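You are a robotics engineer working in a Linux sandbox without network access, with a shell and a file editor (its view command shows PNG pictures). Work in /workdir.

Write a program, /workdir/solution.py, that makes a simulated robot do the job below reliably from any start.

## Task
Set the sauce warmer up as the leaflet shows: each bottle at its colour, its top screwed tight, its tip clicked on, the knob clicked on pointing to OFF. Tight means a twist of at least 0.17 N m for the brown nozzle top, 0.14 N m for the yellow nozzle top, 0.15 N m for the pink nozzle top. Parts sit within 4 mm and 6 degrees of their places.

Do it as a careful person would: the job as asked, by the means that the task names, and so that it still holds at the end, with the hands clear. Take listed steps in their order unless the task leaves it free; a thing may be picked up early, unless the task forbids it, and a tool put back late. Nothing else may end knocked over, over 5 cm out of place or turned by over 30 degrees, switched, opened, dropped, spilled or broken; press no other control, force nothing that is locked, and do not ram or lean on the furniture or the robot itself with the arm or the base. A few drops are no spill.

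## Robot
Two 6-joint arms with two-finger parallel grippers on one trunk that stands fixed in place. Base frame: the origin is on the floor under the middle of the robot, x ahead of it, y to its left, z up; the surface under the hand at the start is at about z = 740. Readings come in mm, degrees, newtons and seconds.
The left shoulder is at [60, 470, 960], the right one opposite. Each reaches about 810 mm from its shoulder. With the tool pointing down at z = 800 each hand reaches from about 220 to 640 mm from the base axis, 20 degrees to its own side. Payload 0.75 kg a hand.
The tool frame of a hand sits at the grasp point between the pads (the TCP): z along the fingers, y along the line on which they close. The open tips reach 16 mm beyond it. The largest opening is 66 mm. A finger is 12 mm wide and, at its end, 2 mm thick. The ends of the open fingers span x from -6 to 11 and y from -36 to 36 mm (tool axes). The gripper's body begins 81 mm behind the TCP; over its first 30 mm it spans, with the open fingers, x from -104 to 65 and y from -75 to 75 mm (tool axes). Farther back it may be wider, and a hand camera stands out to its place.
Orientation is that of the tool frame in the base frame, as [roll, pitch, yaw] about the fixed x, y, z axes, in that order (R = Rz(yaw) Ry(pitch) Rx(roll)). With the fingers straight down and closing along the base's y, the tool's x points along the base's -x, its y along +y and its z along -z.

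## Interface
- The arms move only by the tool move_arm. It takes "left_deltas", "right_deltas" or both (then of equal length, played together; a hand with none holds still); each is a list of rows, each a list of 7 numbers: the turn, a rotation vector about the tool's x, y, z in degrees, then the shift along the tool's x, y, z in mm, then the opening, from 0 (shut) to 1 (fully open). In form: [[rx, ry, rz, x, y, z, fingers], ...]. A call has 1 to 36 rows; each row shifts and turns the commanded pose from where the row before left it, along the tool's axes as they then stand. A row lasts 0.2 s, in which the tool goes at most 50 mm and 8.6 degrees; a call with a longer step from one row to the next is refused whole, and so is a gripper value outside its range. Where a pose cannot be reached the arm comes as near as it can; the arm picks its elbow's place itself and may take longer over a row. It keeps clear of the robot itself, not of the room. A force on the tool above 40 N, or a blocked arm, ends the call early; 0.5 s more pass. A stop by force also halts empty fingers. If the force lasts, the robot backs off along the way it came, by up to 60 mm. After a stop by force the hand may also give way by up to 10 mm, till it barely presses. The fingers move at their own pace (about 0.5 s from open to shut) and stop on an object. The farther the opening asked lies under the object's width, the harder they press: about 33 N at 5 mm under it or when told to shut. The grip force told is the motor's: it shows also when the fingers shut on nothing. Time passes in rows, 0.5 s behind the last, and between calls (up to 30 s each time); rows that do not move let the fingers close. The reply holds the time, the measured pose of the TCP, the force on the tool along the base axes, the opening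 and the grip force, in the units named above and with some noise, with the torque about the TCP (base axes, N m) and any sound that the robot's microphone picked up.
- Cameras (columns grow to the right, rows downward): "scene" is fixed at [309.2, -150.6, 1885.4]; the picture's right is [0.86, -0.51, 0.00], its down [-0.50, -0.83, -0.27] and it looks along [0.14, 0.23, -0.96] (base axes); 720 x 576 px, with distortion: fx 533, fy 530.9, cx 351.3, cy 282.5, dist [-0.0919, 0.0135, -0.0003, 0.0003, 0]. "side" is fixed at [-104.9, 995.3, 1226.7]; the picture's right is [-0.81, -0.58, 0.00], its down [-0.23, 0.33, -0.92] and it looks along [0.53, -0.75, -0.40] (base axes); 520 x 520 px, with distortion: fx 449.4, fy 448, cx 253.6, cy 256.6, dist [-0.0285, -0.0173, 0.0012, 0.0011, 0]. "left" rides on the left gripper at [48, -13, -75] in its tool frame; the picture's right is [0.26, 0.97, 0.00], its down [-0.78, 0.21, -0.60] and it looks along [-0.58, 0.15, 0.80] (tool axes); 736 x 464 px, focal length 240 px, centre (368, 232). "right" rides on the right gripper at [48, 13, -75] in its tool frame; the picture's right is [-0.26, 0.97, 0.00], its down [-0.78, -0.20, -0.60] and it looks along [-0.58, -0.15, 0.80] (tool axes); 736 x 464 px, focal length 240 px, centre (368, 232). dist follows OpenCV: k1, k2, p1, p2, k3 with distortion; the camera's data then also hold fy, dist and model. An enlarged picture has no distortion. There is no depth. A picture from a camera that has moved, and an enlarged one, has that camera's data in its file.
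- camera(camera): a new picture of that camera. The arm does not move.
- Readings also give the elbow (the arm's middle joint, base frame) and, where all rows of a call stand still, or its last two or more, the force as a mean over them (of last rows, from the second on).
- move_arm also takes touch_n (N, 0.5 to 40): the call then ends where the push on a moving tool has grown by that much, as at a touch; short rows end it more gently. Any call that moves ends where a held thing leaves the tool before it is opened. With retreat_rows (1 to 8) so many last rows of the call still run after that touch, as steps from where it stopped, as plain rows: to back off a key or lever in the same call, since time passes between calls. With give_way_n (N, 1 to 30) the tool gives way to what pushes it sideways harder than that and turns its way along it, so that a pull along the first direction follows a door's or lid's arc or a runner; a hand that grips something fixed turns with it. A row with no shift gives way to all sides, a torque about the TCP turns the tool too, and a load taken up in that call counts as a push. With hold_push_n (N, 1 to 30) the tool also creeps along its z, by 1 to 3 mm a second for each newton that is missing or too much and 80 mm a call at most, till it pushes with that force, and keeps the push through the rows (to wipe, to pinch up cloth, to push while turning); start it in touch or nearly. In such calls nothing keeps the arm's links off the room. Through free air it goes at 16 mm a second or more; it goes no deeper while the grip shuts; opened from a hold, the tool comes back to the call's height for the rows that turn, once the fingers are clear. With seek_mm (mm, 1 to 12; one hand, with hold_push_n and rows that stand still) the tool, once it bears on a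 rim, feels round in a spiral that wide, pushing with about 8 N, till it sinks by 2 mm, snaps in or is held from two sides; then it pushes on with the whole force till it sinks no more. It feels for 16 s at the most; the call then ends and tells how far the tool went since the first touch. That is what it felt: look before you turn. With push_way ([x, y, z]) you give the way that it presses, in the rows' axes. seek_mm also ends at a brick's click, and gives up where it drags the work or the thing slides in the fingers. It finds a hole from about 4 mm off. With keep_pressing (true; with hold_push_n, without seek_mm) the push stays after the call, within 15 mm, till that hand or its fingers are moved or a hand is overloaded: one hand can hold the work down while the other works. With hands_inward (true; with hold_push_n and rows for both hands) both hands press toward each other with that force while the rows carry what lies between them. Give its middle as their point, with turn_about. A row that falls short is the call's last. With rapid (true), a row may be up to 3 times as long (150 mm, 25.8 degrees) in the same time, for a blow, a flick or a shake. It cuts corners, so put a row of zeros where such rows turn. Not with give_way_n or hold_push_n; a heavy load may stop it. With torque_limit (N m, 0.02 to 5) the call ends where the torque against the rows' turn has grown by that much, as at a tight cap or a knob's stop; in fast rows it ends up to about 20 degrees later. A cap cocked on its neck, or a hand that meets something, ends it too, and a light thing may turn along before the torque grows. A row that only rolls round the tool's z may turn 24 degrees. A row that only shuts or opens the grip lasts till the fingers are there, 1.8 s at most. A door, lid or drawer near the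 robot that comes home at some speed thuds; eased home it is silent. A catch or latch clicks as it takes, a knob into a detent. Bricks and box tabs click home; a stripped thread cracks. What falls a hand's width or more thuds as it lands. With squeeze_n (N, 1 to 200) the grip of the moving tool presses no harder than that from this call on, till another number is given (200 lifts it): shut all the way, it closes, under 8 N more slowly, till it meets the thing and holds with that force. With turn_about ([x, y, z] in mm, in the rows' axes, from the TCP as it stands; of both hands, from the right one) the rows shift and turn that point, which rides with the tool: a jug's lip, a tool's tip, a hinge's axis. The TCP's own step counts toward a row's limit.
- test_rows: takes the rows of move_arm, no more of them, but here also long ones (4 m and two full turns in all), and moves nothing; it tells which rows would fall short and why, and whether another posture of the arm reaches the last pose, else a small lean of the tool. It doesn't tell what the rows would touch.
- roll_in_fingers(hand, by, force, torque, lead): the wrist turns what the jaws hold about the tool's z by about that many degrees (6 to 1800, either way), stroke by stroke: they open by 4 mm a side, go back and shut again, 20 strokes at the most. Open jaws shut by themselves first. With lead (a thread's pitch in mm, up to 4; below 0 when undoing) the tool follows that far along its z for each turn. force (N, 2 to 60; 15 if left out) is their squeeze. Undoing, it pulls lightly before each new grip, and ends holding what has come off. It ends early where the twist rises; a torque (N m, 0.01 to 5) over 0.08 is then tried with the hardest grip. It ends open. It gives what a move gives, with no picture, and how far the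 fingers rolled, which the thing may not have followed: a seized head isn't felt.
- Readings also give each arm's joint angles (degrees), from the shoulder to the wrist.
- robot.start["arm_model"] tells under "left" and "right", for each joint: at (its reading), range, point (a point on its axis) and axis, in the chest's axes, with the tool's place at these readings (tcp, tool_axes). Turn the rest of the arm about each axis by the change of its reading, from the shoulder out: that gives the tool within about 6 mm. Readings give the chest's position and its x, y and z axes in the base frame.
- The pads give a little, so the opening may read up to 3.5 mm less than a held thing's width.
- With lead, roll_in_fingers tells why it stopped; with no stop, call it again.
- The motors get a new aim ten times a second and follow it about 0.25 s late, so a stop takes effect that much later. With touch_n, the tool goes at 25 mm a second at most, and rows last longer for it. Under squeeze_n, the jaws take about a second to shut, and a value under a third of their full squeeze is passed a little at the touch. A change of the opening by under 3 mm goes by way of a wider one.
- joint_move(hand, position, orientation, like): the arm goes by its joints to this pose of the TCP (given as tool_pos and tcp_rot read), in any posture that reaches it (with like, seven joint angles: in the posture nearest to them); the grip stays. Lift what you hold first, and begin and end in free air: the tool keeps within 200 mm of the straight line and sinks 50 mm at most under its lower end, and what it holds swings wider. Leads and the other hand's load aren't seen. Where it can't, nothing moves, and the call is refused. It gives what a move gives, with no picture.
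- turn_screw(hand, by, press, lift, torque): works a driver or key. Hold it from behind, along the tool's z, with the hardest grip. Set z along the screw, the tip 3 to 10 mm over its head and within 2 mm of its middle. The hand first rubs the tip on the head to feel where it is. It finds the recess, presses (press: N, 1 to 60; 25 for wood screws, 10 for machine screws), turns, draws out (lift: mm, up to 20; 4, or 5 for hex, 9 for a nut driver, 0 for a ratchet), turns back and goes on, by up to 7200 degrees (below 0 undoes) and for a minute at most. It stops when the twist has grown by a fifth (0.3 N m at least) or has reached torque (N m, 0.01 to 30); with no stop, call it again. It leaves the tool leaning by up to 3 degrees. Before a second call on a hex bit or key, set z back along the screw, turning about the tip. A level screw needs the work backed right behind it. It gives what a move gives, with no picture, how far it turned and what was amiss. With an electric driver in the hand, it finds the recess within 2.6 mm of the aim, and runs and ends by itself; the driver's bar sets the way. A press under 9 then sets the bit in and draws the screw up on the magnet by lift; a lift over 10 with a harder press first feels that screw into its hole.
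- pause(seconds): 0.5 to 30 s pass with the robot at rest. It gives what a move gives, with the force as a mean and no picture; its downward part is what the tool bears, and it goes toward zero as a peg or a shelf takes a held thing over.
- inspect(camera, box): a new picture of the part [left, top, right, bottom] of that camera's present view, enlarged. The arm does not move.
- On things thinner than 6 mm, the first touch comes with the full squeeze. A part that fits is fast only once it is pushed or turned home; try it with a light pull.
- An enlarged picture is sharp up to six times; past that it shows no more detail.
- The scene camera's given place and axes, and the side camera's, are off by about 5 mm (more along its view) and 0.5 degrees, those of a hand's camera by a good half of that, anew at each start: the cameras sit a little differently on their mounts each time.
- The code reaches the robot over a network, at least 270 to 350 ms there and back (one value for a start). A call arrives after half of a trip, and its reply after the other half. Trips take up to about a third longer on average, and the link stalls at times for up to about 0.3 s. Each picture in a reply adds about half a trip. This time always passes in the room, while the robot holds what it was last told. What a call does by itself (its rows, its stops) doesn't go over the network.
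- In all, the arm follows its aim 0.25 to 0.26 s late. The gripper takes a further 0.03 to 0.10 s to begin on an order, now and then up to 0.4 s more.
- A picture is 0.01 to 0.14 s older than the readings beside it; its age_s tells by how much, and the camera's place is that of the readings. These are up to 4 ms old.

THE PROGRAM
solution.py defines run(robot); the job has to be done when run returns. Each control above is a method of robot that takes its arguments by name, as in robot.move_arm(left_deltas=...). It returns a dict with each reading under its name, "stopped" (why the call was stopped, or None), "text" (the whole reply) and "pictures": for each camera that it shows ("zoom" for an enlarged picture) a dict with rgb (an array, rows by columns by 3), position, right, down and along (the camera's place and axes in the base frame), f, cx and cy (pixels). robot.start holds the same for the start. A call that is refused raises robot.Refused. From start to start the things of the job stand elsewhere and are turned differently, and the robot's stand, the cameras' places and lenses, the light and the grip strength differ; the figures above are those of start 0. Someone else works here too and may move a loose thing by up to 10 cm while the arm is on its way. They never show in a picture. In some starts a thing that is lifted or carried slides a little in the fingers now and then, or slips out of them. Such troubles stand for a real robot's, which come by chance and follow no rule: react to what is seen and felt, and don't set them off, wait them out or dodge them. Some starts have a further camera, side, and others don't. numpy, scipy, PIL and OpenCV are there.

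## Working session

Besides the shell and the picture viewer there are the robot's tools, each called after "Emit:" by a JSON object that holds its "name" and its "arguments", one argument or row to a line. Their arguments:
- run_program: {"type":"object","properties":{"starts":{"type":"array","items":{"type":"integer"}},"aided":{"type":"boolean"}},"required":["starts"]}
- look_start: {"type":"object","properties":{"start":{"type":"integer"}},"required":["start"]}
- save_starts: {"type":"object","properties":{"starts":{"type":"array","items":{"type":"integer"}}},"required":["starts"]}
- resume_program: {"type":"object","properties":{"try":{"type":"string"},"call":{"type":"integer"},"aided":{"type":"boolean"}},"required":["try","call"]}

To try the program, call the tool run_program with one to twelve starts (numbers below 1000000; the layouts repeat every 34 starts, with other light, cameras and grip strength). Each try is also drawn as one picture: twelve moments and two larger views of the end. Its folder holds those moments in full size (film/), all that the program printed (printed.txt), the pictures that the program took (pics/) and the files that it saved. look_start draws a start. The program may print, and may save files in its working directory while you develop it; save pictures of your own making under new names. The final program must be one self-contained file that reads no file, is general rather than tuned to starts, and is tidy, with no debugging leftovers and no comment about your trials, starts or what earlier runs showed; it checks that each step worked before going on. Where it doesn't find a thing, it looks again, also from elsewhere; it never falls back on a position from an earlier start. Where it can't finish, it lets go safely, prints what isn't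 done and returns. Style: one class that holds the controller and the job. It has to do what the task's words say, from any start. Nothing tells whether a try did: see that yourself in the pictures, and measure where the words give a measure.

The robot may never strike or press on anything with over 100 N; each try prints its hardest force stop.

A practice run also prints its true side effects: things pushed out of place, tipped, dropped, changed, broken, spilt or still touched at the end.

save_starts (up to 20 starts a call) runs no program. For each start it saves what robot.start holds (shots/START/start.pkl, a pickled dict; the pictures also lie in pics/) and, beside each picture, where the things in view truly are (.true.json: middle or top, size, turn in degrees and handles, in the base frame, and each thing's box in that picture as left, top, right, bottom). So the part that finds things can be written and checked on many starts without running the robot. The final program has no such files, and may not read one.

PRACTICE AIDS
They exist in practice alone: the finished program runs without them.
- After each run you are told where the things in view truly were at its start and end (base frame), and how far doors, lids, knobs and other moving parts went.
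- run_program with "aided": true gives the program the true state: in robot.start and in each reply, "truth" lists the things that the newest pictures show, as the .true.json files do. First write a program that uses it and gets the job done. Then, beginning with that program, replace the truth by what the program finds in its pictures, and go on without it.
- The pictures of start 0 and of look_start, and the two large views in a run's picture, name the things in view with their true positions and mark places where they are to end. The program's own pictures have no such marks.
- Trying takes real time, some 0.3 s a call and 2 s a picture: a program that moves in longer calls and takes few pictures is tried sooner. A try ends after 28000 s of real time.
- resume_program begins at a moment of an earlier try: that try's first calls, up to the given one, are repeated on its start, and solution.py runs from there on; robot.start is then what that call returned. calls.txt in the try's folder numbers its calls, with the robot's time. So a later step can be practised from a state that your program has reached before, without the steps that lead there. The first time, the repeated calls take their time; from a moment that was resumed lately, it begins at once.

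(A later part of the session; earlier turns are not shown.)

```bash
cd /workdir && cat src/g_hand.py
```

```text
from f_look import *  #DEV
class SauceWarmerJob(SauceWarmerJob):  #DEV

    # ------------------------------------------------------------------ measuring from close by
    def measure(self, hand, name, reach=4.0, lean=0.5, rise=1.5, around=None):
        """Fits a part near where it is thought to be, in a close view. Gives its pose, or None."""
        body = shape_of(name)
        if around is None:
            around = apply(self.where[name], body.corners + 2 * reach * np.sign(body.corners))
        view = self.look(hand, around)
        eye, blockers = self.eye(view), self.blockers(view, name)
        turn = reach / body.radius if body.period else 1e-3
        spread = np.diag([lean * DEG, lean * DEG, turn, reach, reach, rise])
        yaws = np.arange(4) * 45 * DEG if name == "knob" else [0]
        fit = max((fit_part(view, name, inv(eye) @ self.where[name] @ pose(rotation=rot_z(yaw)),
                            spread, blockers) for yaw in yaws), key=lambda f: f.support)
        self.shown(view, name, fit, inv(eye) @ self.where[name], spread, blockers)  #DEV
        T = eye @ (pointing(view, fit.pose) if name == "knob" else fit.pose)
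        self.trace("measure", name, fit.support, fit.share, T, (T - self.where[name])[:3, 3], "OTHER COLOUR" * int(other_colour(view, name, fit.pose)))  #DEV
        if fit.support < 0.42 or fit.share < 0.08 or other_colour(view, name, fit.pose):
            return None
        return T

    def measure_held(self, hand):
        """Finds anew how the part lies in the fingers, where it can only slide and swivel. Tells
        whether it was seen there."""
        name, grip = self.held[hand]
        body = shape_of(name)
        view = self.look(hand, apply(self.tool(hand) @ grip, body.corners + 8 * np.sign(body.corners)))
        moves = np.array([step_to(grip, nudged(np.eye(4), step, PADS) @ grip, body.middle) * 1e3
                          for step in np.eye(6) / 1e3]).T
        fit = None
        for slide in (1.5, 7.0):
            spread = moves * [1.5 * DEG, slide * DEG, (3 if name == "knob" else 0.5) * DEG, slide, 0.5, slide]
            other = fit_part(view, name, inv(self.mount(hand)) @ grip, spread, self.own_fingers(view))
            fit = other if not fit or other.support > fit.support + 0.12 else fit
            if fit.support > 0.72:
                break
        self.shown(view, name + " held", fit, inv(self.mount(hand)) @ grip, spread, self.own_fingers(view))  #DEV
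        change = inv(grip) @ self.mount(hand) @ fit.pose  #DEV
        self.trace("held", name, fit.support, fit.share, apply(self.mount(hand) @ fit.pose @ inv(grip), PADS) - PADS, grip[:3, :3] @ rotvec(change[:3, :3]) / DEG, self.opening(hand))  #DEV
        if fit.support > 0.4:
            self.held[hand] = (name, self.mount(hand) @ fit.pose)
        return fit.support > 0.4

    def check_held(self, hand):
        if not self.measure_held(hand):
            raise RuntimeError(f"the {self.held[hand][0]} isn't seen in the {hand} hand")

    def find(self, name, hand=None):
        """Looks for a part again: round its last place if a hand is there, then everywhere."""
        last = self.where.get(name)
        if hand and last is not None:
            views = []
            for swing in (-40, 40):
                self.travel(hand, self.vantage(hand, last[:3, 3], 220, swing * DEG, 960))
                views.append(self.look(hand))
            score, T = self.search(name, views, [(v - 130, v + 130) for v in last[:2, 3]])
            if score > 0.33:
                self.where[name] = T
                return
        for shift in ((0, 0, 0), (-45, 0, -25)):
            views = self.tour("right", shift) + self.tour("left", shift)
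            self.travel("left", PARK["left"])
            score, T = self.search(name, views + [self.look("scene")])
            if score > 0.25:
                self.where[name] = T
                return
        raise RuntimeError(f"the {name} is nowhere to be seen")

    # ------------------------------------------------------------------ choosing grips
    def stance_cost(self, hand, T, opening, ignore, where=None):
        """How awkward a pose of the tool is; infinite where it is out of reach or has no room."""
        q = self.reach(hand, T, 20)
        if q is None or self.reach(hand, shifted(T, 18 * UP), 12) is None:
            return np.inf
        balls = self.arm_balls(hand, q, opening)
        thick = balls[balls[:, 3] > 9]
        gap = min(self.clearance(balls, ignore, where), np.min(thick[:, 2] - thick[:, 3]) - TABLE)
        if gap < 2:
            return np.inf
        return (12 / gap + max(0, 42 - (q[2] - UPPER_BEND) / DEG) / 12
                + (q[5] / 2) ** 2 + (q[3] / 1.5) ** 2)

    def stances(self, name, T, where=None):
        """For a part at a pose: a function that gives what each spin of a hand's grip costs."""
        @functools.cache
        def costs(hand, number):
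            grip = GRIPS[kind_of(name)][number]
            return np.array([self.stance_cost(hand, T @ P, grip.opening, gripped_with(name), where)
                             for P in grip.poses])
        costs.pose = T
        return costs

    def seat(self, name, where=None):
        """Where a part belongs, upright under the mouth of what holds it."""
        _, at, depth = SEATS[kind_of(name)]
        holder = (where or self.where)[holder_of(name)]
        hole = HOLE_PITCH * self.holes[colour_of(name)] if kind_of(name) == "bottle" else 0
        return pose(apply(holder, np.add(at, (hole, 0, depth))) - depth * UP, rot_z(yaw_of(holder)))

    def outlook(self, name):
        """The poses of all things when it is this part's turn, and of those still loose as well."""
        where = dict(self.where)
        if self.home is not None:
            where["aside housing"], where["housing"] = where["housing"], self.home
        for other in PARTS[:PARTS.index(name)]:
            if other not in self.fitted:
                if other in where:
                    where["loose " + other] = where[other]
                where[other] = self.seat(other, where)
        return where

    def goal_stances(self, name):
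        where = self.outlook(name)
        return self.stances(name, self.seat(name, where), where)

    def effort(self, name, where=None):
        """How hard it is to take a part from where it stands."""
        stances = self.stances(name, self.where[name], where)
        return self.plan(name, stances, stances).cost

    @staticmethod
    def plan(name, start, goal, hands=HANDS):
        """The best hand and grip to take a part from one pose to another (both given by stances)."""
        period = shape_of(name).period
        best = SimpleNamespace(cost=np.inf, final=False)
        for (number, grip), hand in itertools.product(enumerate(GRIPS[kind_of(name)]), hands):
            if grip.cost + start(hand, number).min() >= best.cost:
                continue
            costs = grip.cost + np.add.outer(start(hand, number), goal(hand, number))
            if period:
                costs[np.abs(wrap(np.subtract.outer(grip.spins, grip.spins), period)) > 0.01] = np.inf
            i, j = np.unravel_index(costs.argmin(), costs.shape)
            if costs[i, j] < best.cost:
                best = SimpleNamespace(cost=costs[i, j], hand=hand, grip=grip, take=grip.poses[i],
                                       goal=goal.pose @ grip.poses[j] @ inv(grip.poses[i]), final=False)
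        return best

    def free_spots(self, name, hands, count=5, avoid=None):
        """Poses on the table with room for a part and the hand round it, handy for these hands."""
        body = shape_of(name)
        spots = grid(np.arange(250 + body.radius, 600, 20), np.arange(-400, 660, 20), (TABLE,))
        far = np.max([np.abs(np.linalg.norm((spots - SHOULDER[hand])[:, :2], axis=1) - 400)
                      for hand in hands], axis=0)
        spots, far = spots[far < 260], far[far < 260]
        where, radii = self.outlook(name), (body.radius + 10, 40, 60)
        room = np.array([self.clearance(np.c_[spot + np.outer((10, 50, 110), UP), radii], (name,), where)
                         for spot in spots])
        costs = np.where(room > 4, np.maximum(far, 125) - 2 * np.minimum(room, 35), np.inf)
        if avoid is not None:
            costs[np.linalg.norm(spots - avoid, axis=1) < 200] = np.inf
        found = []
        while len(found) < count and costs.min() < np.inf:
            found.append(pose(spots[costs.argmin()]))
            costs[np.linalg.norm(spots - found[-1][:3, 3], axis=1) < 50] = np.inf
        return found

    def plan_relay(self, name, start, goal, avoid=None):
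        """The best way to a free spot from which the part can go on to its goal."""
        period = shape_of(name).period
        best = SimpleNamespace(cost=np.inf, final=False)
        takers, givers = ([hand for hand in HANDS if self.plan(name, end, end, [hand]).cost < np.inf]
                          for end in (start, goal))
        for first, second in itertools.product(takers, givers):
            for spot, yaw in itertools.product(self.free_spots(name, (first, second), 3, avoid),
                                               np.arange(0, period or 0.1, 30 * DEG)):
                between = self.stances(name, spot @ pose(rotation=rot_z(yaw)), self.outlook(name))
                plan = self.plan(name, start, between, [first])
                if plan.cost < best.cost:
                    plan.cost += self.plan(name, between, goal, [second]).cost
                    best = min(best, plan, key=lambda p: p.cost)
        return best

    # ------------------------------------------------------------------ taking and setting down
    def hover(self, hand, name, T):
        """The tool's pose T, lifted clear of a part."""
        return self.raised(hand, T, apply(self.where[name], shape_of(name).corners)[:, 2].max() + 48)

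    def grasp(self, name, plan):
        """Grips a part as planned. Gives False, with empty fingers, if it stands elsewhere."""
        hand, body = plan.hand, shape_of(name)
        self.jaws[hand] = FULL_OPENING
        self.travel(hand, self.hover(hand, name, self.where[name] @ plan.take))
        before, seen = self.where[name], self.measure(hand, name)
        if seen is None:
            self.missed.append((name, before[:3, 3]))
            self.find(name, hand)
            return False
        self.where[name] = pose(seen[:3, 3], before[:3, :3] @ rot_z(yaw_of(inv(before) @ seen)))
        T = self.where[name] @ plan.take
        if (abs(yaw_of(inv(before) @ seen)) > 20 * DEG
                or self.stance_cost(hand, T, plan.grip.opening, gripped_with(name)) == np.inf):
            return False
        self.jaws[hand] = plan.grip.opening
        above = self.raised(hand, T, max(T[2, 3] + 18, seen[2, 3] + min(body.height, 26) + 10))
        self.glide(hand, above)
        self.settle(hand, above, 2.0, 5.0)
        self.glide(hand, T, 6, learn=0.5)
        self.settle(hand, T, 1.3, 2.0, 3)
        self.set_jaws(hand, 0)
        self.trace("shut", self.opening(hand), self.reading[hand + "_gripper_force"], (self.tool(hand) - T)[:3, 3])  #DEV
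        self.held[hand] = (name, pose((inv(self.tool(hand)) @ T)[:3, 3] * (1, 0, 1)) @ inv(plan.take))
        del self.where[name]
        if abs(self.opening(hand) + 1 - plan.grip.width) > 4:
            self.let_go(hand, plan.grip.opening)
            return False
        return True

    def pick(self, name, plan):
        if not self.grasp(name, plan):
            return False
        T = self.tool(plan.hand)
        self.glide(plan.hand, self.raised(plan.hand, T, T[2, 3] + 20), 6)
        self.check_held(plan.hand)
        return True

    def let_go(self, hand, opening):
        """Opens the fingers and lifts them clear."""
        name, grip = self.held.pop(hand)
        T = self.tool(hand)
        self.where[name] = T @ grip
        self.set_jaws(hand, opening)
        self.glide(hand, self.raised(hand, T, T[2, 3] + 18), 6, rest=0)
        self.glide(hand, self.hover(hand, name, T))
        self.jaws[hand] = FULL_OPENING

    def set_down(self, hand, spot, opening):
        """Stands the held part on the table."""
        name = self.held[hand][0]
        self.travel(hand, shifted(spot, 22 * UP) @ inv(self.held[hand][1]), 30)
        self.check_held(hand)
        T = spot @ inv(self.held[hand][1])
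        self.glide(hand, shifted(T, 8 * UP), 5)
        self.settle(hand, shifted(T, 8 * UP), 3, 4)
        self.glide(hand, shifted(T, -3 * UP), 3)
        self.trace("set down", (self.tool(hand) - T)[:3, 3])  #DEV
        self.relax(hand)
        self.let_go(hand, opening)
        self.where[name] = pose([*self.where[name][:2, 3], TABLE], spot[:3, :3])

    def put_aside(self, hand):
        """Stands the held part on the free spot that its present grip suits best."""
        name, grip = self.held[hand]
        opening = min(self.opening(hand) + 20, FULL_OPENING)
        spots = [spot @ pose(rotation=rot_z(k * 15 * DEG))
                 for spot in self.free_spots(name, [hand]) for k in range(24)]
        costs = [self.stance_cost(hand, spot @ inv(grip), opening, (name,)) for spot in spots]
        if min(costs, default=np.inf) == np.inf:
            raise RuntimeError(f"there is no room to put the {name} down")
        self.set_down(hand, spots[np.argmin(costs)], opening)

    # ------------------------------------------------------------------ getting at the parts
    def loose(self):
        return [name for name in PARTS if name in self.where and name not in self.fitted]

    def standing(self):
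        """The poses of the things that aren't loose parts."""
        return {name: T for name, T in self.where.items() if name not in self.loose()}

    def move_aside(self, name, avoid=None):
        """Takes a loose part to a free spot, well away from the point `avoid`."""
        for _ in range(4):
            start = self.stances(name, self.where[name])
            plan = self.plan_relay(name, start, self.goal_stances(name), avoid)
            self.trace("aside", name, plan.cost, *([plan.hand, plan.take, plan.goal] if plan.cost < np.inf else []))  #DEV
            if plan.cost == np.inf:
                break
            if self.pick(name, plan):
                self.set_down(plan.hand, plan.goal, plan.grip.opening)
                return True
        return False

    def make_room(self, name):
        """Moves aside the loose parts that keep the hands from this one, the nearest first."""
        for _ in range(4):
            free = self.stances(name, self.where[name], self.standing())
            plan = self.plan(name, free, free)
            if self.effort(name) <= plan.cost + 8:
                return
            q = inverse(plan.hand, self.where[name] @ plan.take)
            balls = self.arm_balls(plan.hand, q, plan.grip.opening)
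            gaps = sorted((self.clearance(balls, where={other: self.where[other]}), other)
                          for other in self.loose() if other != name)
            if not any(self.move_aside(other, self.where[name][:3, 3]) for gap, other in gaps if gap < 40):
                return

    def plan_slide(self, trapped):
        """The nearest pose of the warmer that lets a hand at these parts, and what is in its way."""
        best = (np.inf, None, [])
        for shift in sorted(grid(np.arange(-60, 31, 15), np.arange(-120, 31, 10), (0,)), key=np.linalg.norm):
            T = self.where["housing"] @ pose(shift)
            in_way = [name for name in self.loose() if shape_of(name).radius < 30 and distance(
                SHAPES["housing"], apply(inv(T) @ self.where[name], shape_of(name).edges[:, :3])).min() < 8]
            cost = np.linalg.norm(shift) + 50 * len(in_way)
            skin = np.c_[apply(T, level(rectangle(312, 132, (30, 14)), 8)), np.zeros(88)]
            if (cost < best[0] and self.clearance(skin, ["housing"] + in_way) > 7
                    and all(self.effort(name, {**self.standing(), "housing": T}) < 8.5 for name in trapped)):
                cost += sum(50 * (self.effort(name, {**self.where, "housing": T}) > 12) for name in trapped)
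                best = min(best, (cost, T, in_way), key=lambda option: option[0])
        return best[1:]

    def slide_warmer(self, goal):
        """Draws the empty housing over the table by its wall."""
        for _ in range(4):
            miss = apply(self.where["housing"], SHAPES["housing"].corners) - apply(goal, SHAPES["housing"].corners)
            self.trace("slide", self.where["housing"], goal)  #DEV
            if np.abs(miss).max() < 10:
                return
            plan = self.plan("housing", *(self.stances("housing", T) for T in (self.where["housing"], goal)))
            if plan.cost == np.inf:
                raise RuntimeError("no hand can slide the warmer")
            if self.grasp("housing", plan):
                self.glide(plan.hand, goal @ plan.take, 4, learn=0.5)
                self.rep("slid", plan.hand)  #DEV
                self.settle(plan.hand, goal @ plan.take, 3, 6, 2)
                self.relax(plan.hand)
                self.let_go(plan.hand, plan.grip.opening)
                self.find_warmer()

    def clear_ahead(self):
        """Moves aside the parts that the filled warmer would put out of reach. For those that even
        the empty one does, it is slid aside and back."""
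        trapped = [name for name in self.loose() if not self.fitted
                   and self.effort(name, self.standing()) > 12 > self.effort(name, {name: None})]
        goal, in_way = self.plan_slide(trapped) if trapped else (None, [])
        if goal is not None:
            for name in in_way:
                self.move_aside(name, apply(goal, (60, 0, 0)))
            self.home = self.where["housing"] if self.home is None else self.home
            self.slide_warmer(goal)
        for name in self.loose():
            where = {other: T for other, T in self.outlook(name).items()
                     if not other.startswith("loose") and other not in PARTS[PARTS.index(name):]}
            later = self.effort(name, where)
            if later > 9 and self.effort(name, self.standing()) < later - 3:
                self.make_room(name)
                self.move_aside(name)
        if self.home is not None:
            self.slide_warmer(self.home)
            self.home = None

    def fetch(self, name):
        """Takes a part in a grip that serves to fit it, by way of a free spot where that helps."""
        relayed = False
        for _ in range(8):
            if name not in self.where:
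                self.find(name)
            self.make_room(name)
            start, goal = self.stances(name, self.where[name]), self.stances(name, self.seat(name))
            plan = self.plan(name, start, goal)
            plan.final = True
            if plan.cost > (30 if relayed else 7):
                plan = min(plan, self.plan_relay(name, start, goal), key=lambda p: p.cost - 2 * p.final)
            self.trace("plan", name, plan.cost, *([plan.hand, plan.final, plan.take, plan.goal] if plan.cost < np.inf else []))  #DEV
            if plan.cost == np.inf:
                raise RuntimeError(f"no hand can get at the {name} or its place")
            if self.pick(name, plan):
                if plan.final:
                    return plan
                self.set_down(plan.hand, plan.goal, plan.grip.opening)
                relayed = True
        raise RuntimeError(f"the {name} could not be picked up")
```

```bash
cd /workdir && cat src/h_job.py tools/devjob.py tools/dev.py tools/sub.py tools/tr.sh tools/scr.py solution.py
```

```text
from g_hand import *  #DEV
class SauceWarmerJob(SauceWarmerJob):  #DEV

    # ------------------------------------------------------------------ putting a part in its place
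    def find_warmer(self):
        """Measures the housing with a free hand; what is fitted in it has moved along with it."""
        hand = min(HANDS, key=lambda h: np.linalg.norm(self.where["housing"][:3, 3] - SHOULDER[h]))
        for swing in (-40, 30, -10):
            before = self.where["housing"]
            self.jaws[hand] = FULL_OPENING
            self.travel(hand, self.vantage(hand, apply(before, WELL), 170, swing * DEG))
            seen = self.measure(hand, "housing", 3.0, 0.4, 1.2)
            if seen is None:
                self.find("housing", hand)
            else:
                self.where["housing"] = seen
            if np.abs(apply(self.where["housing"], SHAFT) - apply(before, SHAFT)).max() > 3:
                for name in self.fitted:
                    self.where[name] = self.where["housing"] @ inv(before) @ self.where[name]
            if seen is not None:
                return hand
        raise RuntimeError("the warmer can't be made out")

    def look_at_seat(self, hand, name):
        """Measures again what the held part goes into, as far as the hand's camera sees it."""
        holder, depth = holder_of(name), SEATS[kind_of(name)][2]
        around = apply(self.seat(name), grid((-70, 70), (-70, 70), (depth,))) if name == "knob" else None
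        seen = self.measure(hand, holder, 2.0, 0.4, 1.0, around)
        if seen is None and not self.retrying and name not in ("pan", "plate"):
            raise RuntimeError(f"the {holder} isn't where it was")
        if seen is not None and name not in ("pan", "plate"):
            self.where[holder] = seen

    def lower(self, hand, q, shifts, **options):
        """Shifts the held part from where joint angles q put it: down by the shoulder alone and
        sideways by the light joints, so that the others' friction doesn't lead it astray."""
        T, axes, points = forward(hand, q, True)
        J = np.cross(axes, (T @ self.held[hand][1])[:3, 3] - points).T
        turns = np.c_[np.linalg.pinv(J * [1, 1, 0, 1, 1, 0])[:, :2], np.eye(6)[1] / J[2, 1]]
        return self.follow(hand, q + np.array(shifts) @ turns.T, **options)

    def enter(self, hand, mouth):
        """Sets the held part into a mouth at this height, circling on the rim until it sinks."""
        feet = shape_of(self.held[hand][0]).corners * [1, 1, 0]

        def height():
            return apply(self.tool(hand) @ self.held[hand][1], feet)[:, 2].max()

        q, start = self.joints(hand), height()
        self.ways[hand][:] = 0
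        stopped = self.lower(hand, q, np.outer(np.arange(1, 6) / 5, (mouth - 7 - start) * UP))
        for circles in (*SPIRAL, None):
            self.measure_held(hand)
            self.rep(f"sunk {mouth - height():.1f} off {((self.tool(hand) @ self.held[hand][1]) - self.seat(self.held[hand][0]))[:2, 3]}", hand)  #DEV
            if mouth - height() > 3.8 or "snap" in self.heard:
                return True
            if stopped or circles is None:
                return False
            stopped = self.lower(hand, q, circles + (height() - 6 - start) * UP, rest=0)

    def press_home(self, hand, name, goal):
        """Takes a part that has entered its seat all the way down; tells whether it got there."""
        placed = self.tool(hand) @ self.held[hand][1]
        q, left = self.joints(hand), placed[2, 3] - goal[2, 3]
        if kind_of(name) in ("tip", "knob"):
            for push in (3, 8, 13, 18):
                if "snap" in self.heard or self.lower(hand, q, [-left * UP] * 2, push=(push - 2.5, push)):
                    break
                self.rep(f"click {push} {((self.tool(hand) @ self.held[hand][1]) - goal)[:3, 3]}", hand)  #DEV
            return "snap" in self.heard
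        if left > 10:
            T = pose([*placed[:2, 3], goal[2, 3] - 4], goal[:3, :3])
            self.glide(hand, T @ inv(self.held[hand][1]), 5)
        else:
            self.lower(hand, q, [-left * UP], push=4)
        self.rep(f"home {((self.tool(hand) @ self.held[hand][1]) - goal)[:3, 3]}", hand)  #DEV
        return (self.tool(hand) @ self.held[hand][1])[2, 3] < goal[2, 3] + 8

    def insert(self, hand, name, spin):
        """Lowers the held part into its seat, turned by `spin`, and presses it home."""
        kind = kind_of(name)
        depth = SEATS[kind][2]
        for offset in TRIALS:
            self.check_held(hand)
            self.look_at_seat(hand, name)
            goal = self.seat(name) @ spin
            above = shifted(goal, offset + (depth + 4) * UP) @ inv(self.held[hand][1])
            self.glide(hand, above, 5, learn=0.5)
            self.settle(hand, above, 0.7, 2.5)
            self.heard = ""
            if self.enter(hand, goal[2, 3] + depth) and self.press_home(hand, name, goal):
                return
            self.relax(hand)
            self.glide(hand, shifted(self.tool(hand), 12 * UP), 4, rest=0)
            self.glide(hand, self.raised(hand, above, above[2, 3] + LOOK_GAP[kind]))
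        raise RuntimeError(f"the {name} doesn't go in")

    def sits(self, hand, name, goal, swings=(None, -50, 40)):
        """Looks, from several sides if need be, whether a part sits at its goal; notes where it is."""
        body = shape_of(name)
        top = body.height * UP
        self.where[name] = goal
        self.set_jaws(hand, FULL_OPENING)
        for swing in swings:
            if swing is not None:
                self.travel(hand, self.vantage(hand, apply(goal, top), 60, swing * DEG))
            seen = self.measure(hand, name, 2.5, 1.5, 2.0)
            if seen is not None:
                off = apply(seen, body.corners) - apply(goal, body.corners)
                self.trace("seated", name, off.mean(0), off[:, 2].max(), yaw_of(inv(goal) @ seen) / DEG)  #DEV
                if (np.linalg.norm(off.mean(0)[:2]) < 7 and off[:, 2].max() < 4
                        and abs(yaw_of(inv(goal) @ seen)) < 5 * DEG):
                    shift = np.clip(apply(seen, top) - apply(goal, top), (-7, -7, -1), (7, 7, 1))
                    self.where[name] = pose(goal[:3, 3] + shift, rot_z(yaw_of(seen)))
                    return True
        return False

    def check_seated(self, hand, name, **options):
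        """Where a part doesn't sit right, notes how it lies so that it is fitted anew. A top that
        lies on its neck may stay, since screwing draws it straight."""
        goal = self.seat(name)
        if self.sits(hand, name, goal, **options):
            return
        self.where[name] = shifted(goal, min(SEATS[kind_of(name)][2], 12) / 2 * UP)
        seen = self.measure(hand, name, 6, 5, 5)
        if seen is not None and name in self.turned:
            self.where[name] = goal
            return
        self.fitted.remove(name)
        self.turned.pop(name, None)
        self.where[name] = seen
        if seen is None:
            del self.where[name]
        raise RuntimeError(f"the {name} doesn't sit in its place")

    def place(self, name):
        """Fetches a part and puts it in its place."""
        kind = kind_of(name)
        plan = self.fetch(name)
        hand, spin = plan.hand, inv(self.seat(name)) @ plan.goal
        T = plan.goal @ inv(self.held[hand][1])
        self.travel(hand, self.raised(hand, T, T[2, 3] + SEATS[kind][2] + LOOK_GAP[kind]), 30)
        self.insert(hand, name, spin)
        self.fitted.append(name)
        if kind == "top":
            self.turned[name] = 0.0
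        self.relax(hand)
        self.let_go(hand, min(plan.grip.opening, plan.grip.width + 14))
        self.check_seated(hand, name)

    # ------------------------------------------------------------------ screwing
    def plan_stroke(self, name):
        """The hand, and its poses in a top's frame, for a long clockwise stroke with little tilt."""
        best = (0, None, None)
        for grip, hand in itertools.product(GRIPS["top"], HANDS):
            out = self.where[name][:3, 3] - SHOULDER[hand]
            headings = math.atan2(out[1], out[0]) - yaw_of(self.where[name]) - np.arange(-20, 21) * TWIST
            poses = [pose(rotation=rot_z(heading)) @ grip.poses[0] for heading in headings]
            clear = [self.stance_cost(hand, self.where[name] @ P, grip.opening, gripped_with(name))
                     < np.inf and self.reach(hand, self.where[name] @ P, 26) is not None for P in poses]
            for good, run in itertools.groupby(zip(clear, poses), lambda pair: pair[0]):
                run = [P for _, P in run]
                worth = good * (len(run) - 3) / (1 + 2 * grip.cost)
                if worth > best[0]:
                    best = (worth, hand, run)
        if not best[0]:
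            raise RuntimeError(f"no hand can turn the {name}")
        return best[1:]

    def turn(self, hand, name, stroke, push):
        """One stroke on a top, pressing it down. Tells why it stopped and how hard the arm bore down."""
        def sunk(rows):
            shares = np.minimum((self.turned[name] + TWIST * np.array([0, rows])) / THREAD_TURN, 1)
            return shifted(self.where[name], THREAD_DEPTH * (shares[0] - shares[1]) * UP)

        self.glide(hand, self.where[name] @ stroke[0], 6, learn=0.5)
        self.settle(hand, self.where[name] @ stroke[0], 1.3, 1.5, 3)
        self.set_jaws(hand, 0)
        if abs(self.opening(hand) + 1 - GRIPS["top"][0].width) > 3:
            raise RuntimeError(f"the fingers missed the {name}")
        path = np.array([inverse(hand, sunk(k) @ P) for k, P in enumerate(stroke)])
        path += self.joints(hand) - path[0]
        rows = np.arange(-3, len(path))
        self.ways[hand][1:3] = 1
        stopped = self.follow(hand, path[np.maximum(rows, 0)], push=push * np.minimum(rows / 3 + 1, 1),
                              torque_limit=TIGHT[colour_of(name)] + TWIST_MARGIN)
        force = np.linalg.norm(self.reading[hand + "_wrist_force"])
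        reached = int(np.argmin(np.abs(path[:, 5] - self.joints(hand)[5])))
        self.where[name] = sunk(reached)
        self.turned[name] += reached * TWIST
        self.rep(f"turned {self.turned[name] / DEG:.0f} push {push:.0f} {(self.tool(hand) - self.where[name] @ stroke[reached])[:3, 3]}", hand)  #DEV
        self.relax(hand)
        self.set_jaws(hand, STROKE_OPENING)
        self.follow(hand, [inverse(hand, shifted(self.where[name], 2 * UP) @ P) for P in stroke[reached::-1]])
        return stopped or "", force

    def screw(self, name):
        """Turns a top home, pressing down so that its bottle stands firm, until the twist asked for
        has been met twice."""
        hand, stroke = self.plan_stroke(name)
        sweep = (len(stroke) - 1) * TWIST
        self.trace("stroke", hand, len(stroke), stroke[0])  #DEV
        self.thread(name)  #DEV
        self.jaws[hand] = STROKE_OPENING
        self.travel(hand, self.hover(hand, name, self.where[name] @ stroke[0]))
        firm, met = 12.0, 0
        for _ in range(math.ceil(1.6 * THREAD_TURN / sweep) + 6):
            ending = met or self.turned[name] + sweep > 0.92 * THREAD_TURN
            stopped, force = self.turn(hand, name, stroke, firm if ending else 4.0)
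            self.thread(name)  #DEV
            if "torque" in stopped:
                met += 1
            elif stopped:
                firm -= 2.5
            elif ending:
                firm += np.clip((33 - force) / 2, -1, 3)
            if met >= (2 if self.turned[name] > 0.92 * THREAD_TURN else 4):
                break
        self.glide(hand, self.hover(hand, name, self.tool(hand)), 8)
        if met < 2 or not self.sits(hand, name, shifted(self.seat(name), -THREAD_DEPTH * UP)):
            self.turned[name] = THREAD_TURN / 2
            self.where[name] = shifted(self.seat(name), -THREAD_DEPTH / 2 * UP)
            raise RuntimeError(f"the {name} doesn't get tight")
        del self.turned[name]

    # ------------------------------------------------------------------ the job
    def undone(self):
        return [name for name in PARTS if name not in self.fitted or name in self.turned]

    def next_part(self):
        """The next part in the leaflet's order; of those in one step, one that is easy to take."""
        step = [name for name in self.undone() if kind_of(name) == kind_of(self.undone()[0])]
        return next(itertools.chain(self.turned, (name for name in step if name in self.where
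                                                  and self.effort(name) < 9), step))

    def assemble(self):
        """Does what is left of the job, and looks over the parts that were clicked on."""
        if not self.holes:
            self.survey()
            self.save("survey")  #DEV
        hand = self.find_warmer()
        while self.undone():
            if len(self.fitted) in (0, 2):
                self.clear_ahead()
            name = self.next_part()
            if name not in self.fitted:
                self.place(name)
                self.save(name)  #DEV
            if name in self.turned:
                self.screw(name)
                self.save("tight " + name)  #DEV
            self.retrying = False
        for name in PARTS[-4:]:
            self.check_seated(hand, name, swings=(0, -50, 40))

    def free_hands(self):
        """Ends any push, lifts the hands clear and puts down what they still hold."""
        for hand in HANDS:
            if np.linalg.norm((self.tool(hand) - PARK[hand])[:3, 3]) < 60:
                continue
            self.relax(hand)
            if hand in self.held and not self.measure_held(hand) and self.opening(hand) < 4:
                name, grip = self.held.pop(hand)
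                self.trace("LOST", name, self.tool(hand) @ grip)  #DEV
            if hand in self.held:
                self.put_aside(hand)
            else:
                self.set_jaws(hand, self.opening(hand) + 14)
                T = self.tool(hand)
                self.glide(hand, self.raised(hand, T, T[2, 3] + 50), 8)

    def work(self):
        """Does the job, beginning again after a mishap until one step has failed several times."""
        mishaps = []
        while mishaps.count(self.undone()) < 4 and len(mishaps) < 14:
            try:
                if self.retrying:
                    self.free_hands()
                self.assemble()
                break
            except (RuntimeError, self.robot.Refused) as mishap:
                print(f"Trouble: {mishap}.")
                self.failed()  #DEV
                mishaps.append(self.undone())
                self.retrying, self.missed = True, []
        for _ in range(3):
            try:
                self.free_hands()
                for hand in HANDS:
                    self.travel(hand, PARK[hand])
                break
            except (RuntimeError, self.robot.Refused) as mishap:
                print(f"Trouble: {mishap}.")
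        for name in self.undone():
            print(f"Not done: the {name} isn't {'tight' if name in self.turned else 'fitted'}.")


def run(robot):
    SauceWarmerJob(robot).work()
import sys; sys.path.insert(0,'/workdir/tools')
from dev import *
import glob,importlib,os
M=importlib.import_module(os.path.basename(sorted(glob.glob('/workdir/src/[a-z]_*.py'))[-1])[:-3])
globals().update({k:v for k,v in vars(M).items() if not k.startswith('__') and k!='run'})
np.set_printoptions(precision=1,suppress=True,linewidth=250)
TN={'warmer housing':'housing','water pan':'pan','bottle plate':'plate','thermostat knob':'knob','leaflet':'leaflet'}
for c in COLOURS: TN.update({c+' squeeze bottle':c+' bottle',c+' nozzle top':c+' top',c+' tip cap':c+' tip'})
def fmt(a):
    if isinstance(a,np.ndarray):
        if a.shape==(4,4): return '<%.1f %.1f %.1f y%.1f t%.1f>'%(*a[:3,3],yaw_of(a)/DEG,math.acos(min(1,abs(a[2,2])))/DEG)
        return '['+' '.join('%.*f'%(2 if abs(a).max()<1.5 else 1,x) for x in a.ravel())+']' if a.size else '[]'
    return '%.2f'%a if isinstance(a,(float,np.floating)) else str(a)
class Dev(SauceWarmerJob):
    def trace(s,*a): print('%4d %6.1f'%(getattr(s.robot,'n',0),s.reading['clock']),*map(fmt,a),flush=True,file=open('trace.txt','a') if os.getcwd()!='/workdir' else None)
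    def shown(s,view,name,fit,T0=None,spread=None,blockers=()):
        im=np.clip(view.image[...,::-1],0,255).astype(np.uint8).copy()
        im=(255*(im/max(np.percentile(im,99),1)).clip(0,1)**0.7).astype(np.uint8)
        if hasattr(fit,'seen'):
            for p,w in zip(project(view,apply(fit.pose,fit.seen.points)),fit.weights):
                cv2.circle(im,(int(p[0]*16),int(p[1]*16)),24,(0,int(255*w),int(255*(1-w))),-1,cv2.LINE_AA,4)
        cv2.putText(im,'%.2f %.2f'%(fit.support,fit.share),(4,im.shape[0]-8),0,0.7,(255,255,0),2)
        d='fits' if os.getcwd()!='/workdir' else 'view/fits'
        os.makedirs(d,exist_ok=True);cv2.imwrite('%s/%04d_%s.jpg'%(d,getattr(s.robot,'n',0),name.replace(' ','_')),im)
        v={k:x for k,x in vars(view).items() if k not in('layers','image','free')}
        pickle.dump(dict(view=v,png=cv2.imencode('.png',np.clip(view.image*s.white[view.camera]+.5,0,255).astype(np.uint8))[1],white=s.white[view.camera],name=name,T0=T0,spread=spread,blockers=blockers,pose=fit.pose,support=fit.support,eye=s.eye(view)),open('%s/%04d_%s.pkl'%(d,getattr(s.robot,'n',0),name.replace(' ','_')),'wb'))
    def noted(s,h):
        known=('clock','left_','right_','chest','left joints','right joints','stops so far')
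        x=[l[:200] for l in s.reading['text'].split('\n') if not l.startswith(known)]
        if x: s.trace('   NOTE',*x)
    def rep(s,t,h='left'):
        r=s.reading;T=s.tool(h)
        known=('clock','left_','right_','chest','left joints','right joints')
        s.trace(t,T,'F',np.array(r.get(h+'_mean force',r[h+'_wrist_force'])),'Mz %.3f'%(T[:3,2]@r[h+'_torque']),'op',s.opening(h),r[h+'_gripper_force'])
    def true(s,*names,cam='side'):
        r=s.robot.camera(camera=cam);T={TN.get(t['name'],t['name']):t for t in r.get('truth',[])}
        s.trace('      TRUE',*['%s %s y%s t%s'%(n,T[n]['centre'],T[n]['yaw'],T[n]['tilt']) for n in names if n in T]);return T
    def failed(s):
        import traceback;s.trace('FAILED',' < '.join('%s:%d'%(f.name,f.lineno) for f in traceback.extract_tb(sys.exc_info()[2])[::-1]),sys.exc_info()[1]);s.save('failed%d'%s.robot.n)
    def thread(s,name):
        if 'truth' not in s.robot.r.start: return
        T={TN.get(t['name']):t for t in s.robot.camera(camera='left').get('truth',[])}
        if name in T and holder_of(name) in T:
            a=T[holder_of(name)]['yaw']-T[name]['yaw'];z=vars(s).setdefault('zero',{}).setdefault(name,a)
            s.trace('      THREAD %.0f bottle yaw %.0f'%((a-z+30)%360-30,T[holder_of(name)]['yaw']),T[name]['centre'],T[name]['tilt'])
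    def save(s,tag):
        pickle.dump(({k:v for k,v in vars(s).items() if k not in('robot','views')},s.robot.n,s.robot.start),open(f'state_{tag}.pkl'.replace(' ','_'),'wb'));s.trace('SAVED',tag)
    @classmethod
    def resume(c,robot,path):
        d,n,st=pickle.load(open(path,'rb'));s=c(SimpleNamespace(start=st));vars(s).update(d);s.robot=Log(robot);s.robot.n=n;s.robot.start=st
        print('resumed',path,robot.start.get('clock'),s.reading['clock']);return s
    def compare(s,things):
        out=[]
        for t in things:
            n=TN[t['name']]
            if n not in s.where: out.append(n+' MISSING');continue
            T=s.where[n];b=shape_of(n);d=apply(T,b.middle)-t['centre']
            out.append(n[:2]+n.split()[-1][:3]+'(%.0f,%.0f'%tuple(d[:2])+(',%.0fd'%(wrap(yaw_of(T)-t['yaw']*DEG,b.period)/DEG) if b.period else '')+')')
        print('ERR',*out)

def main(robot,state=None):
    import traceback
    j=Dev.resume(robot,'/workdir/runs/'+state) if state else Dev(Log(robot));t=time.time()
    try: j.work()
    except Exception as e:
        j.trace('FAILED',traceback.format_exc());print('FAILED',repr(e)[:200])
    print('fitted',len(j.fitted),'real %.0f cpu %.0f'%(time.time()-t,time.process_time()))
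import sys,pickle,time,atexit
sys.path.insert(0,'/workdir/src')
from a_kin import *
class Log:
    def __init__(s,robot):
        s.r=robot;s.start=robot.start;s.Refused=robot.Refused;s.f=open('log.pkl','wb');s.n=0;s.put('start',{},robot.start)
    def put(s,n,k,r):
        r=dict(r)
        if r.get('pictures'): r['pictures']={c:{a:(b if a!='rgb' else cv2.imencode('.png',b)[1]) for a,b in p.items()} for c,p in r['pictures'].items()}
        pickle.dump((n,k,r),s.f);s.f.flush()
    def note(s,**k): pickle.dump(('note',k,{}),s.f);s.f.flush()
    def __getattr__(s,n):
        def f(**k):
            s.n+=1
            r=getattr(s.r,n)(**k);s.put(n,k,r);return r
        return f
def load(d,pics=True):
    f=open(d+'/log.pkl','rb');L=[]
    while 1:
        try: n,k,r=pickle.load(f)
        except Exception: break
        if pics:
            for p in (r.get('pictures') or {}).values(): p['rgb']=cv2.imdecode(p['rgb'],1)
        L.append((n,k,r))
    return L
def read(r,h): return pose(r[h+'_tool_pos'],Rotation.from_euler('xyz',r[h+'_tcp_rot'],degrees=True).as_matrix())
class Simple:
    def __init__(s,robot):
        s.r=Log(robot);s.last=robot.start;s.cmd={h:read(robot.start,h) for h in HANDS};s.g={h:1 for h in HANDS}
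    def go(s,h,T,**k):
        a=inverse(h,s.cmd[h]);b=inverse(h,T)
        n=1
        while 1:
            P=[s.cmd[h]]+[forward(h,a+(b-a)*i/n) for i in range(1,n+1)]
            D=[inv(P[i])@P[i+1] for i in range(n)]
            rows=np.array([[*np.degrees(rotvec(d[:3,:3])),*d[:3,3],s.g[h]] for d in D])
            if np.linalg.norm(rows[:,:3],axis=1).max()<8.3 and np.linalg.norm(rows[:,3:6],axis=1).max()<40: break
            n+=1
        rows=rows.tolist()+[[0]*6+[s.g[h]]]*2
        for i in range(0,len(rows),36):
            s.last=s.r.move_arm(**{h+'_deltas':rows[i:i+36]},**k)
            if s.last['stopped']: print('STOP',s.last['stopped'])
        s.cmd[h]=T;s.r.note(hand=h,cmd=T)
        return s.last
def sub(f,a,b):
    f='/workdir/src/'+[x for x in __import__('os').listdir('/workdir/src') if x.startswith(f+'_')][0] if len(f)==1 else f
    s=open(f).read(); assert s.count(a)==1,(f,s.count(a),a); open(f,'w').write(s.replace(a,b))
#!/bin/bash
# tr.sh RUN from to [exclude-regex]
awk -v a=${2:-0} -v b=${3:-99999} '$1+0>=a && $1+0<=b' /workdir/runs/$1/trace.txt | grep -Ev "${4:-search|settle|NOTE out}" | sed -E 's/^ *([0-9]+) +[0-9.]+ +/\1 /; s/NOTE stopped in row ([0-9]+) \(\w+ hand\): (.{18}).*/STOP \1 \2/; s/ op (\S+) .*/ op \1/' | cut -c1-170
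import sys,re
for run in sys.argv[1:]:
    print('==',run);out=''
    for l in open(f'/workdir/runs/{run}/trace.txt'):
        w=l.split()
        if ' stroke ' in l: print(out);out='%s %s n%s %s:'%(w[0],w[3][0],w[4],w[-1][:-1])
        elif 'NOTE stopped' in l and out: out+=' %s%s'%('T' if 'torque' in l else 'F' if 'force' in l else '?',re.search(r'row (\d+)',l)[1])
        elif w[2]=='turned': out+=' %s/p%s/m%.0f/f%.0f'%(w[3],w[5],-100*float(re.search(r'Mz (\S+)',l)[1]),float(re.search(r'F \[(.*?)\]',l)[1].split()[2]))
        elif 'THREAD' in l and out: out+='=%s |'%w[3]
        elif 'SAVED tight' in l or 'FAILED' in l: print(out,' '.join(w[2:4]));out=''
import sys; sys.path.insert(0,'/workdir/tools')
from devjob import *
def run(robot):
    j=Dev.resume(robot,'/workdir/runs/024_start5/state_brown_top.pkl');n='brown top'
    h,st=j.plan_stroke(n);st=[P@pose([2,0,0]) for P in st];j.thread(n);j.jaws[h]=52
    j.travel(h,j.hover(h,n,j.where[n]@st[0]))
    for k in range(2): j.turn(h,n,st,5);j.thread(n)
    j.turn(h,n,st[:22],-4);j.thread(n)
    def grip():
        j.relax(h);j.set_jaws(h,52)
        q=j.joints(h);q0=inverse(h,j.where[n]@st[0]);j.follow(h,[q+(q0-q)*s for s in np.linspace(0,1,12)[1:]])
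        j.settle(h,j.where[n]@st[0],1.0,1.5,3);j.set_jaws(h,0)
        return j.joints(h)-q0
    def at(d,a,side=(0,0,0)): return inverse(h,shifted(j.where[n],side)@pose(rotation=rot_z(-a*DEG))@st[0])+d
    def press(d,p,side=(0,0,0),rows=8):
        j.ways[h][1:3]=1
        s=j.follow(h,[at(d,0,np.array(side)*u) for u in np.linspace(0,1,rows)],push=p*np.linspace(0.1,1,rows)**.7,rest=0);j.rep(f'pressed {p} {side}',h)
    def spin(a,rows,**k):
        q6=j.joints(h)[5]
        s=j.send(h,[np.r_[0,0,a,0,0,0]]*rows,**k);j.rep('spun %.1f of %.0f %s'%((j.joints(h)[5]-q6)/DEG,a*rows,k.get('torque_limit')),h);return s
    out=unit((j.where[n][:3,3]-SHOULDER[h])*[1,1,0]);tan=np.cross(UP,out)
    for L in (0.06,0.09,0.12,0.15,0.18,0.21,0.24):
        d=grip();press(d,13,(10*tan).round())
        spin(1.2,36,torque_limit=L);j.thread(n)
    for p,side,a in ((13,0,5),(13,0,2),(13,10,5),(13,20,5),(13,-20,5),(13,20,2)):
        d=grip();press(d,p,(side*tan).round(1))
        spin(a,20,torque_limit=0.19)
        j.thread(n)
```

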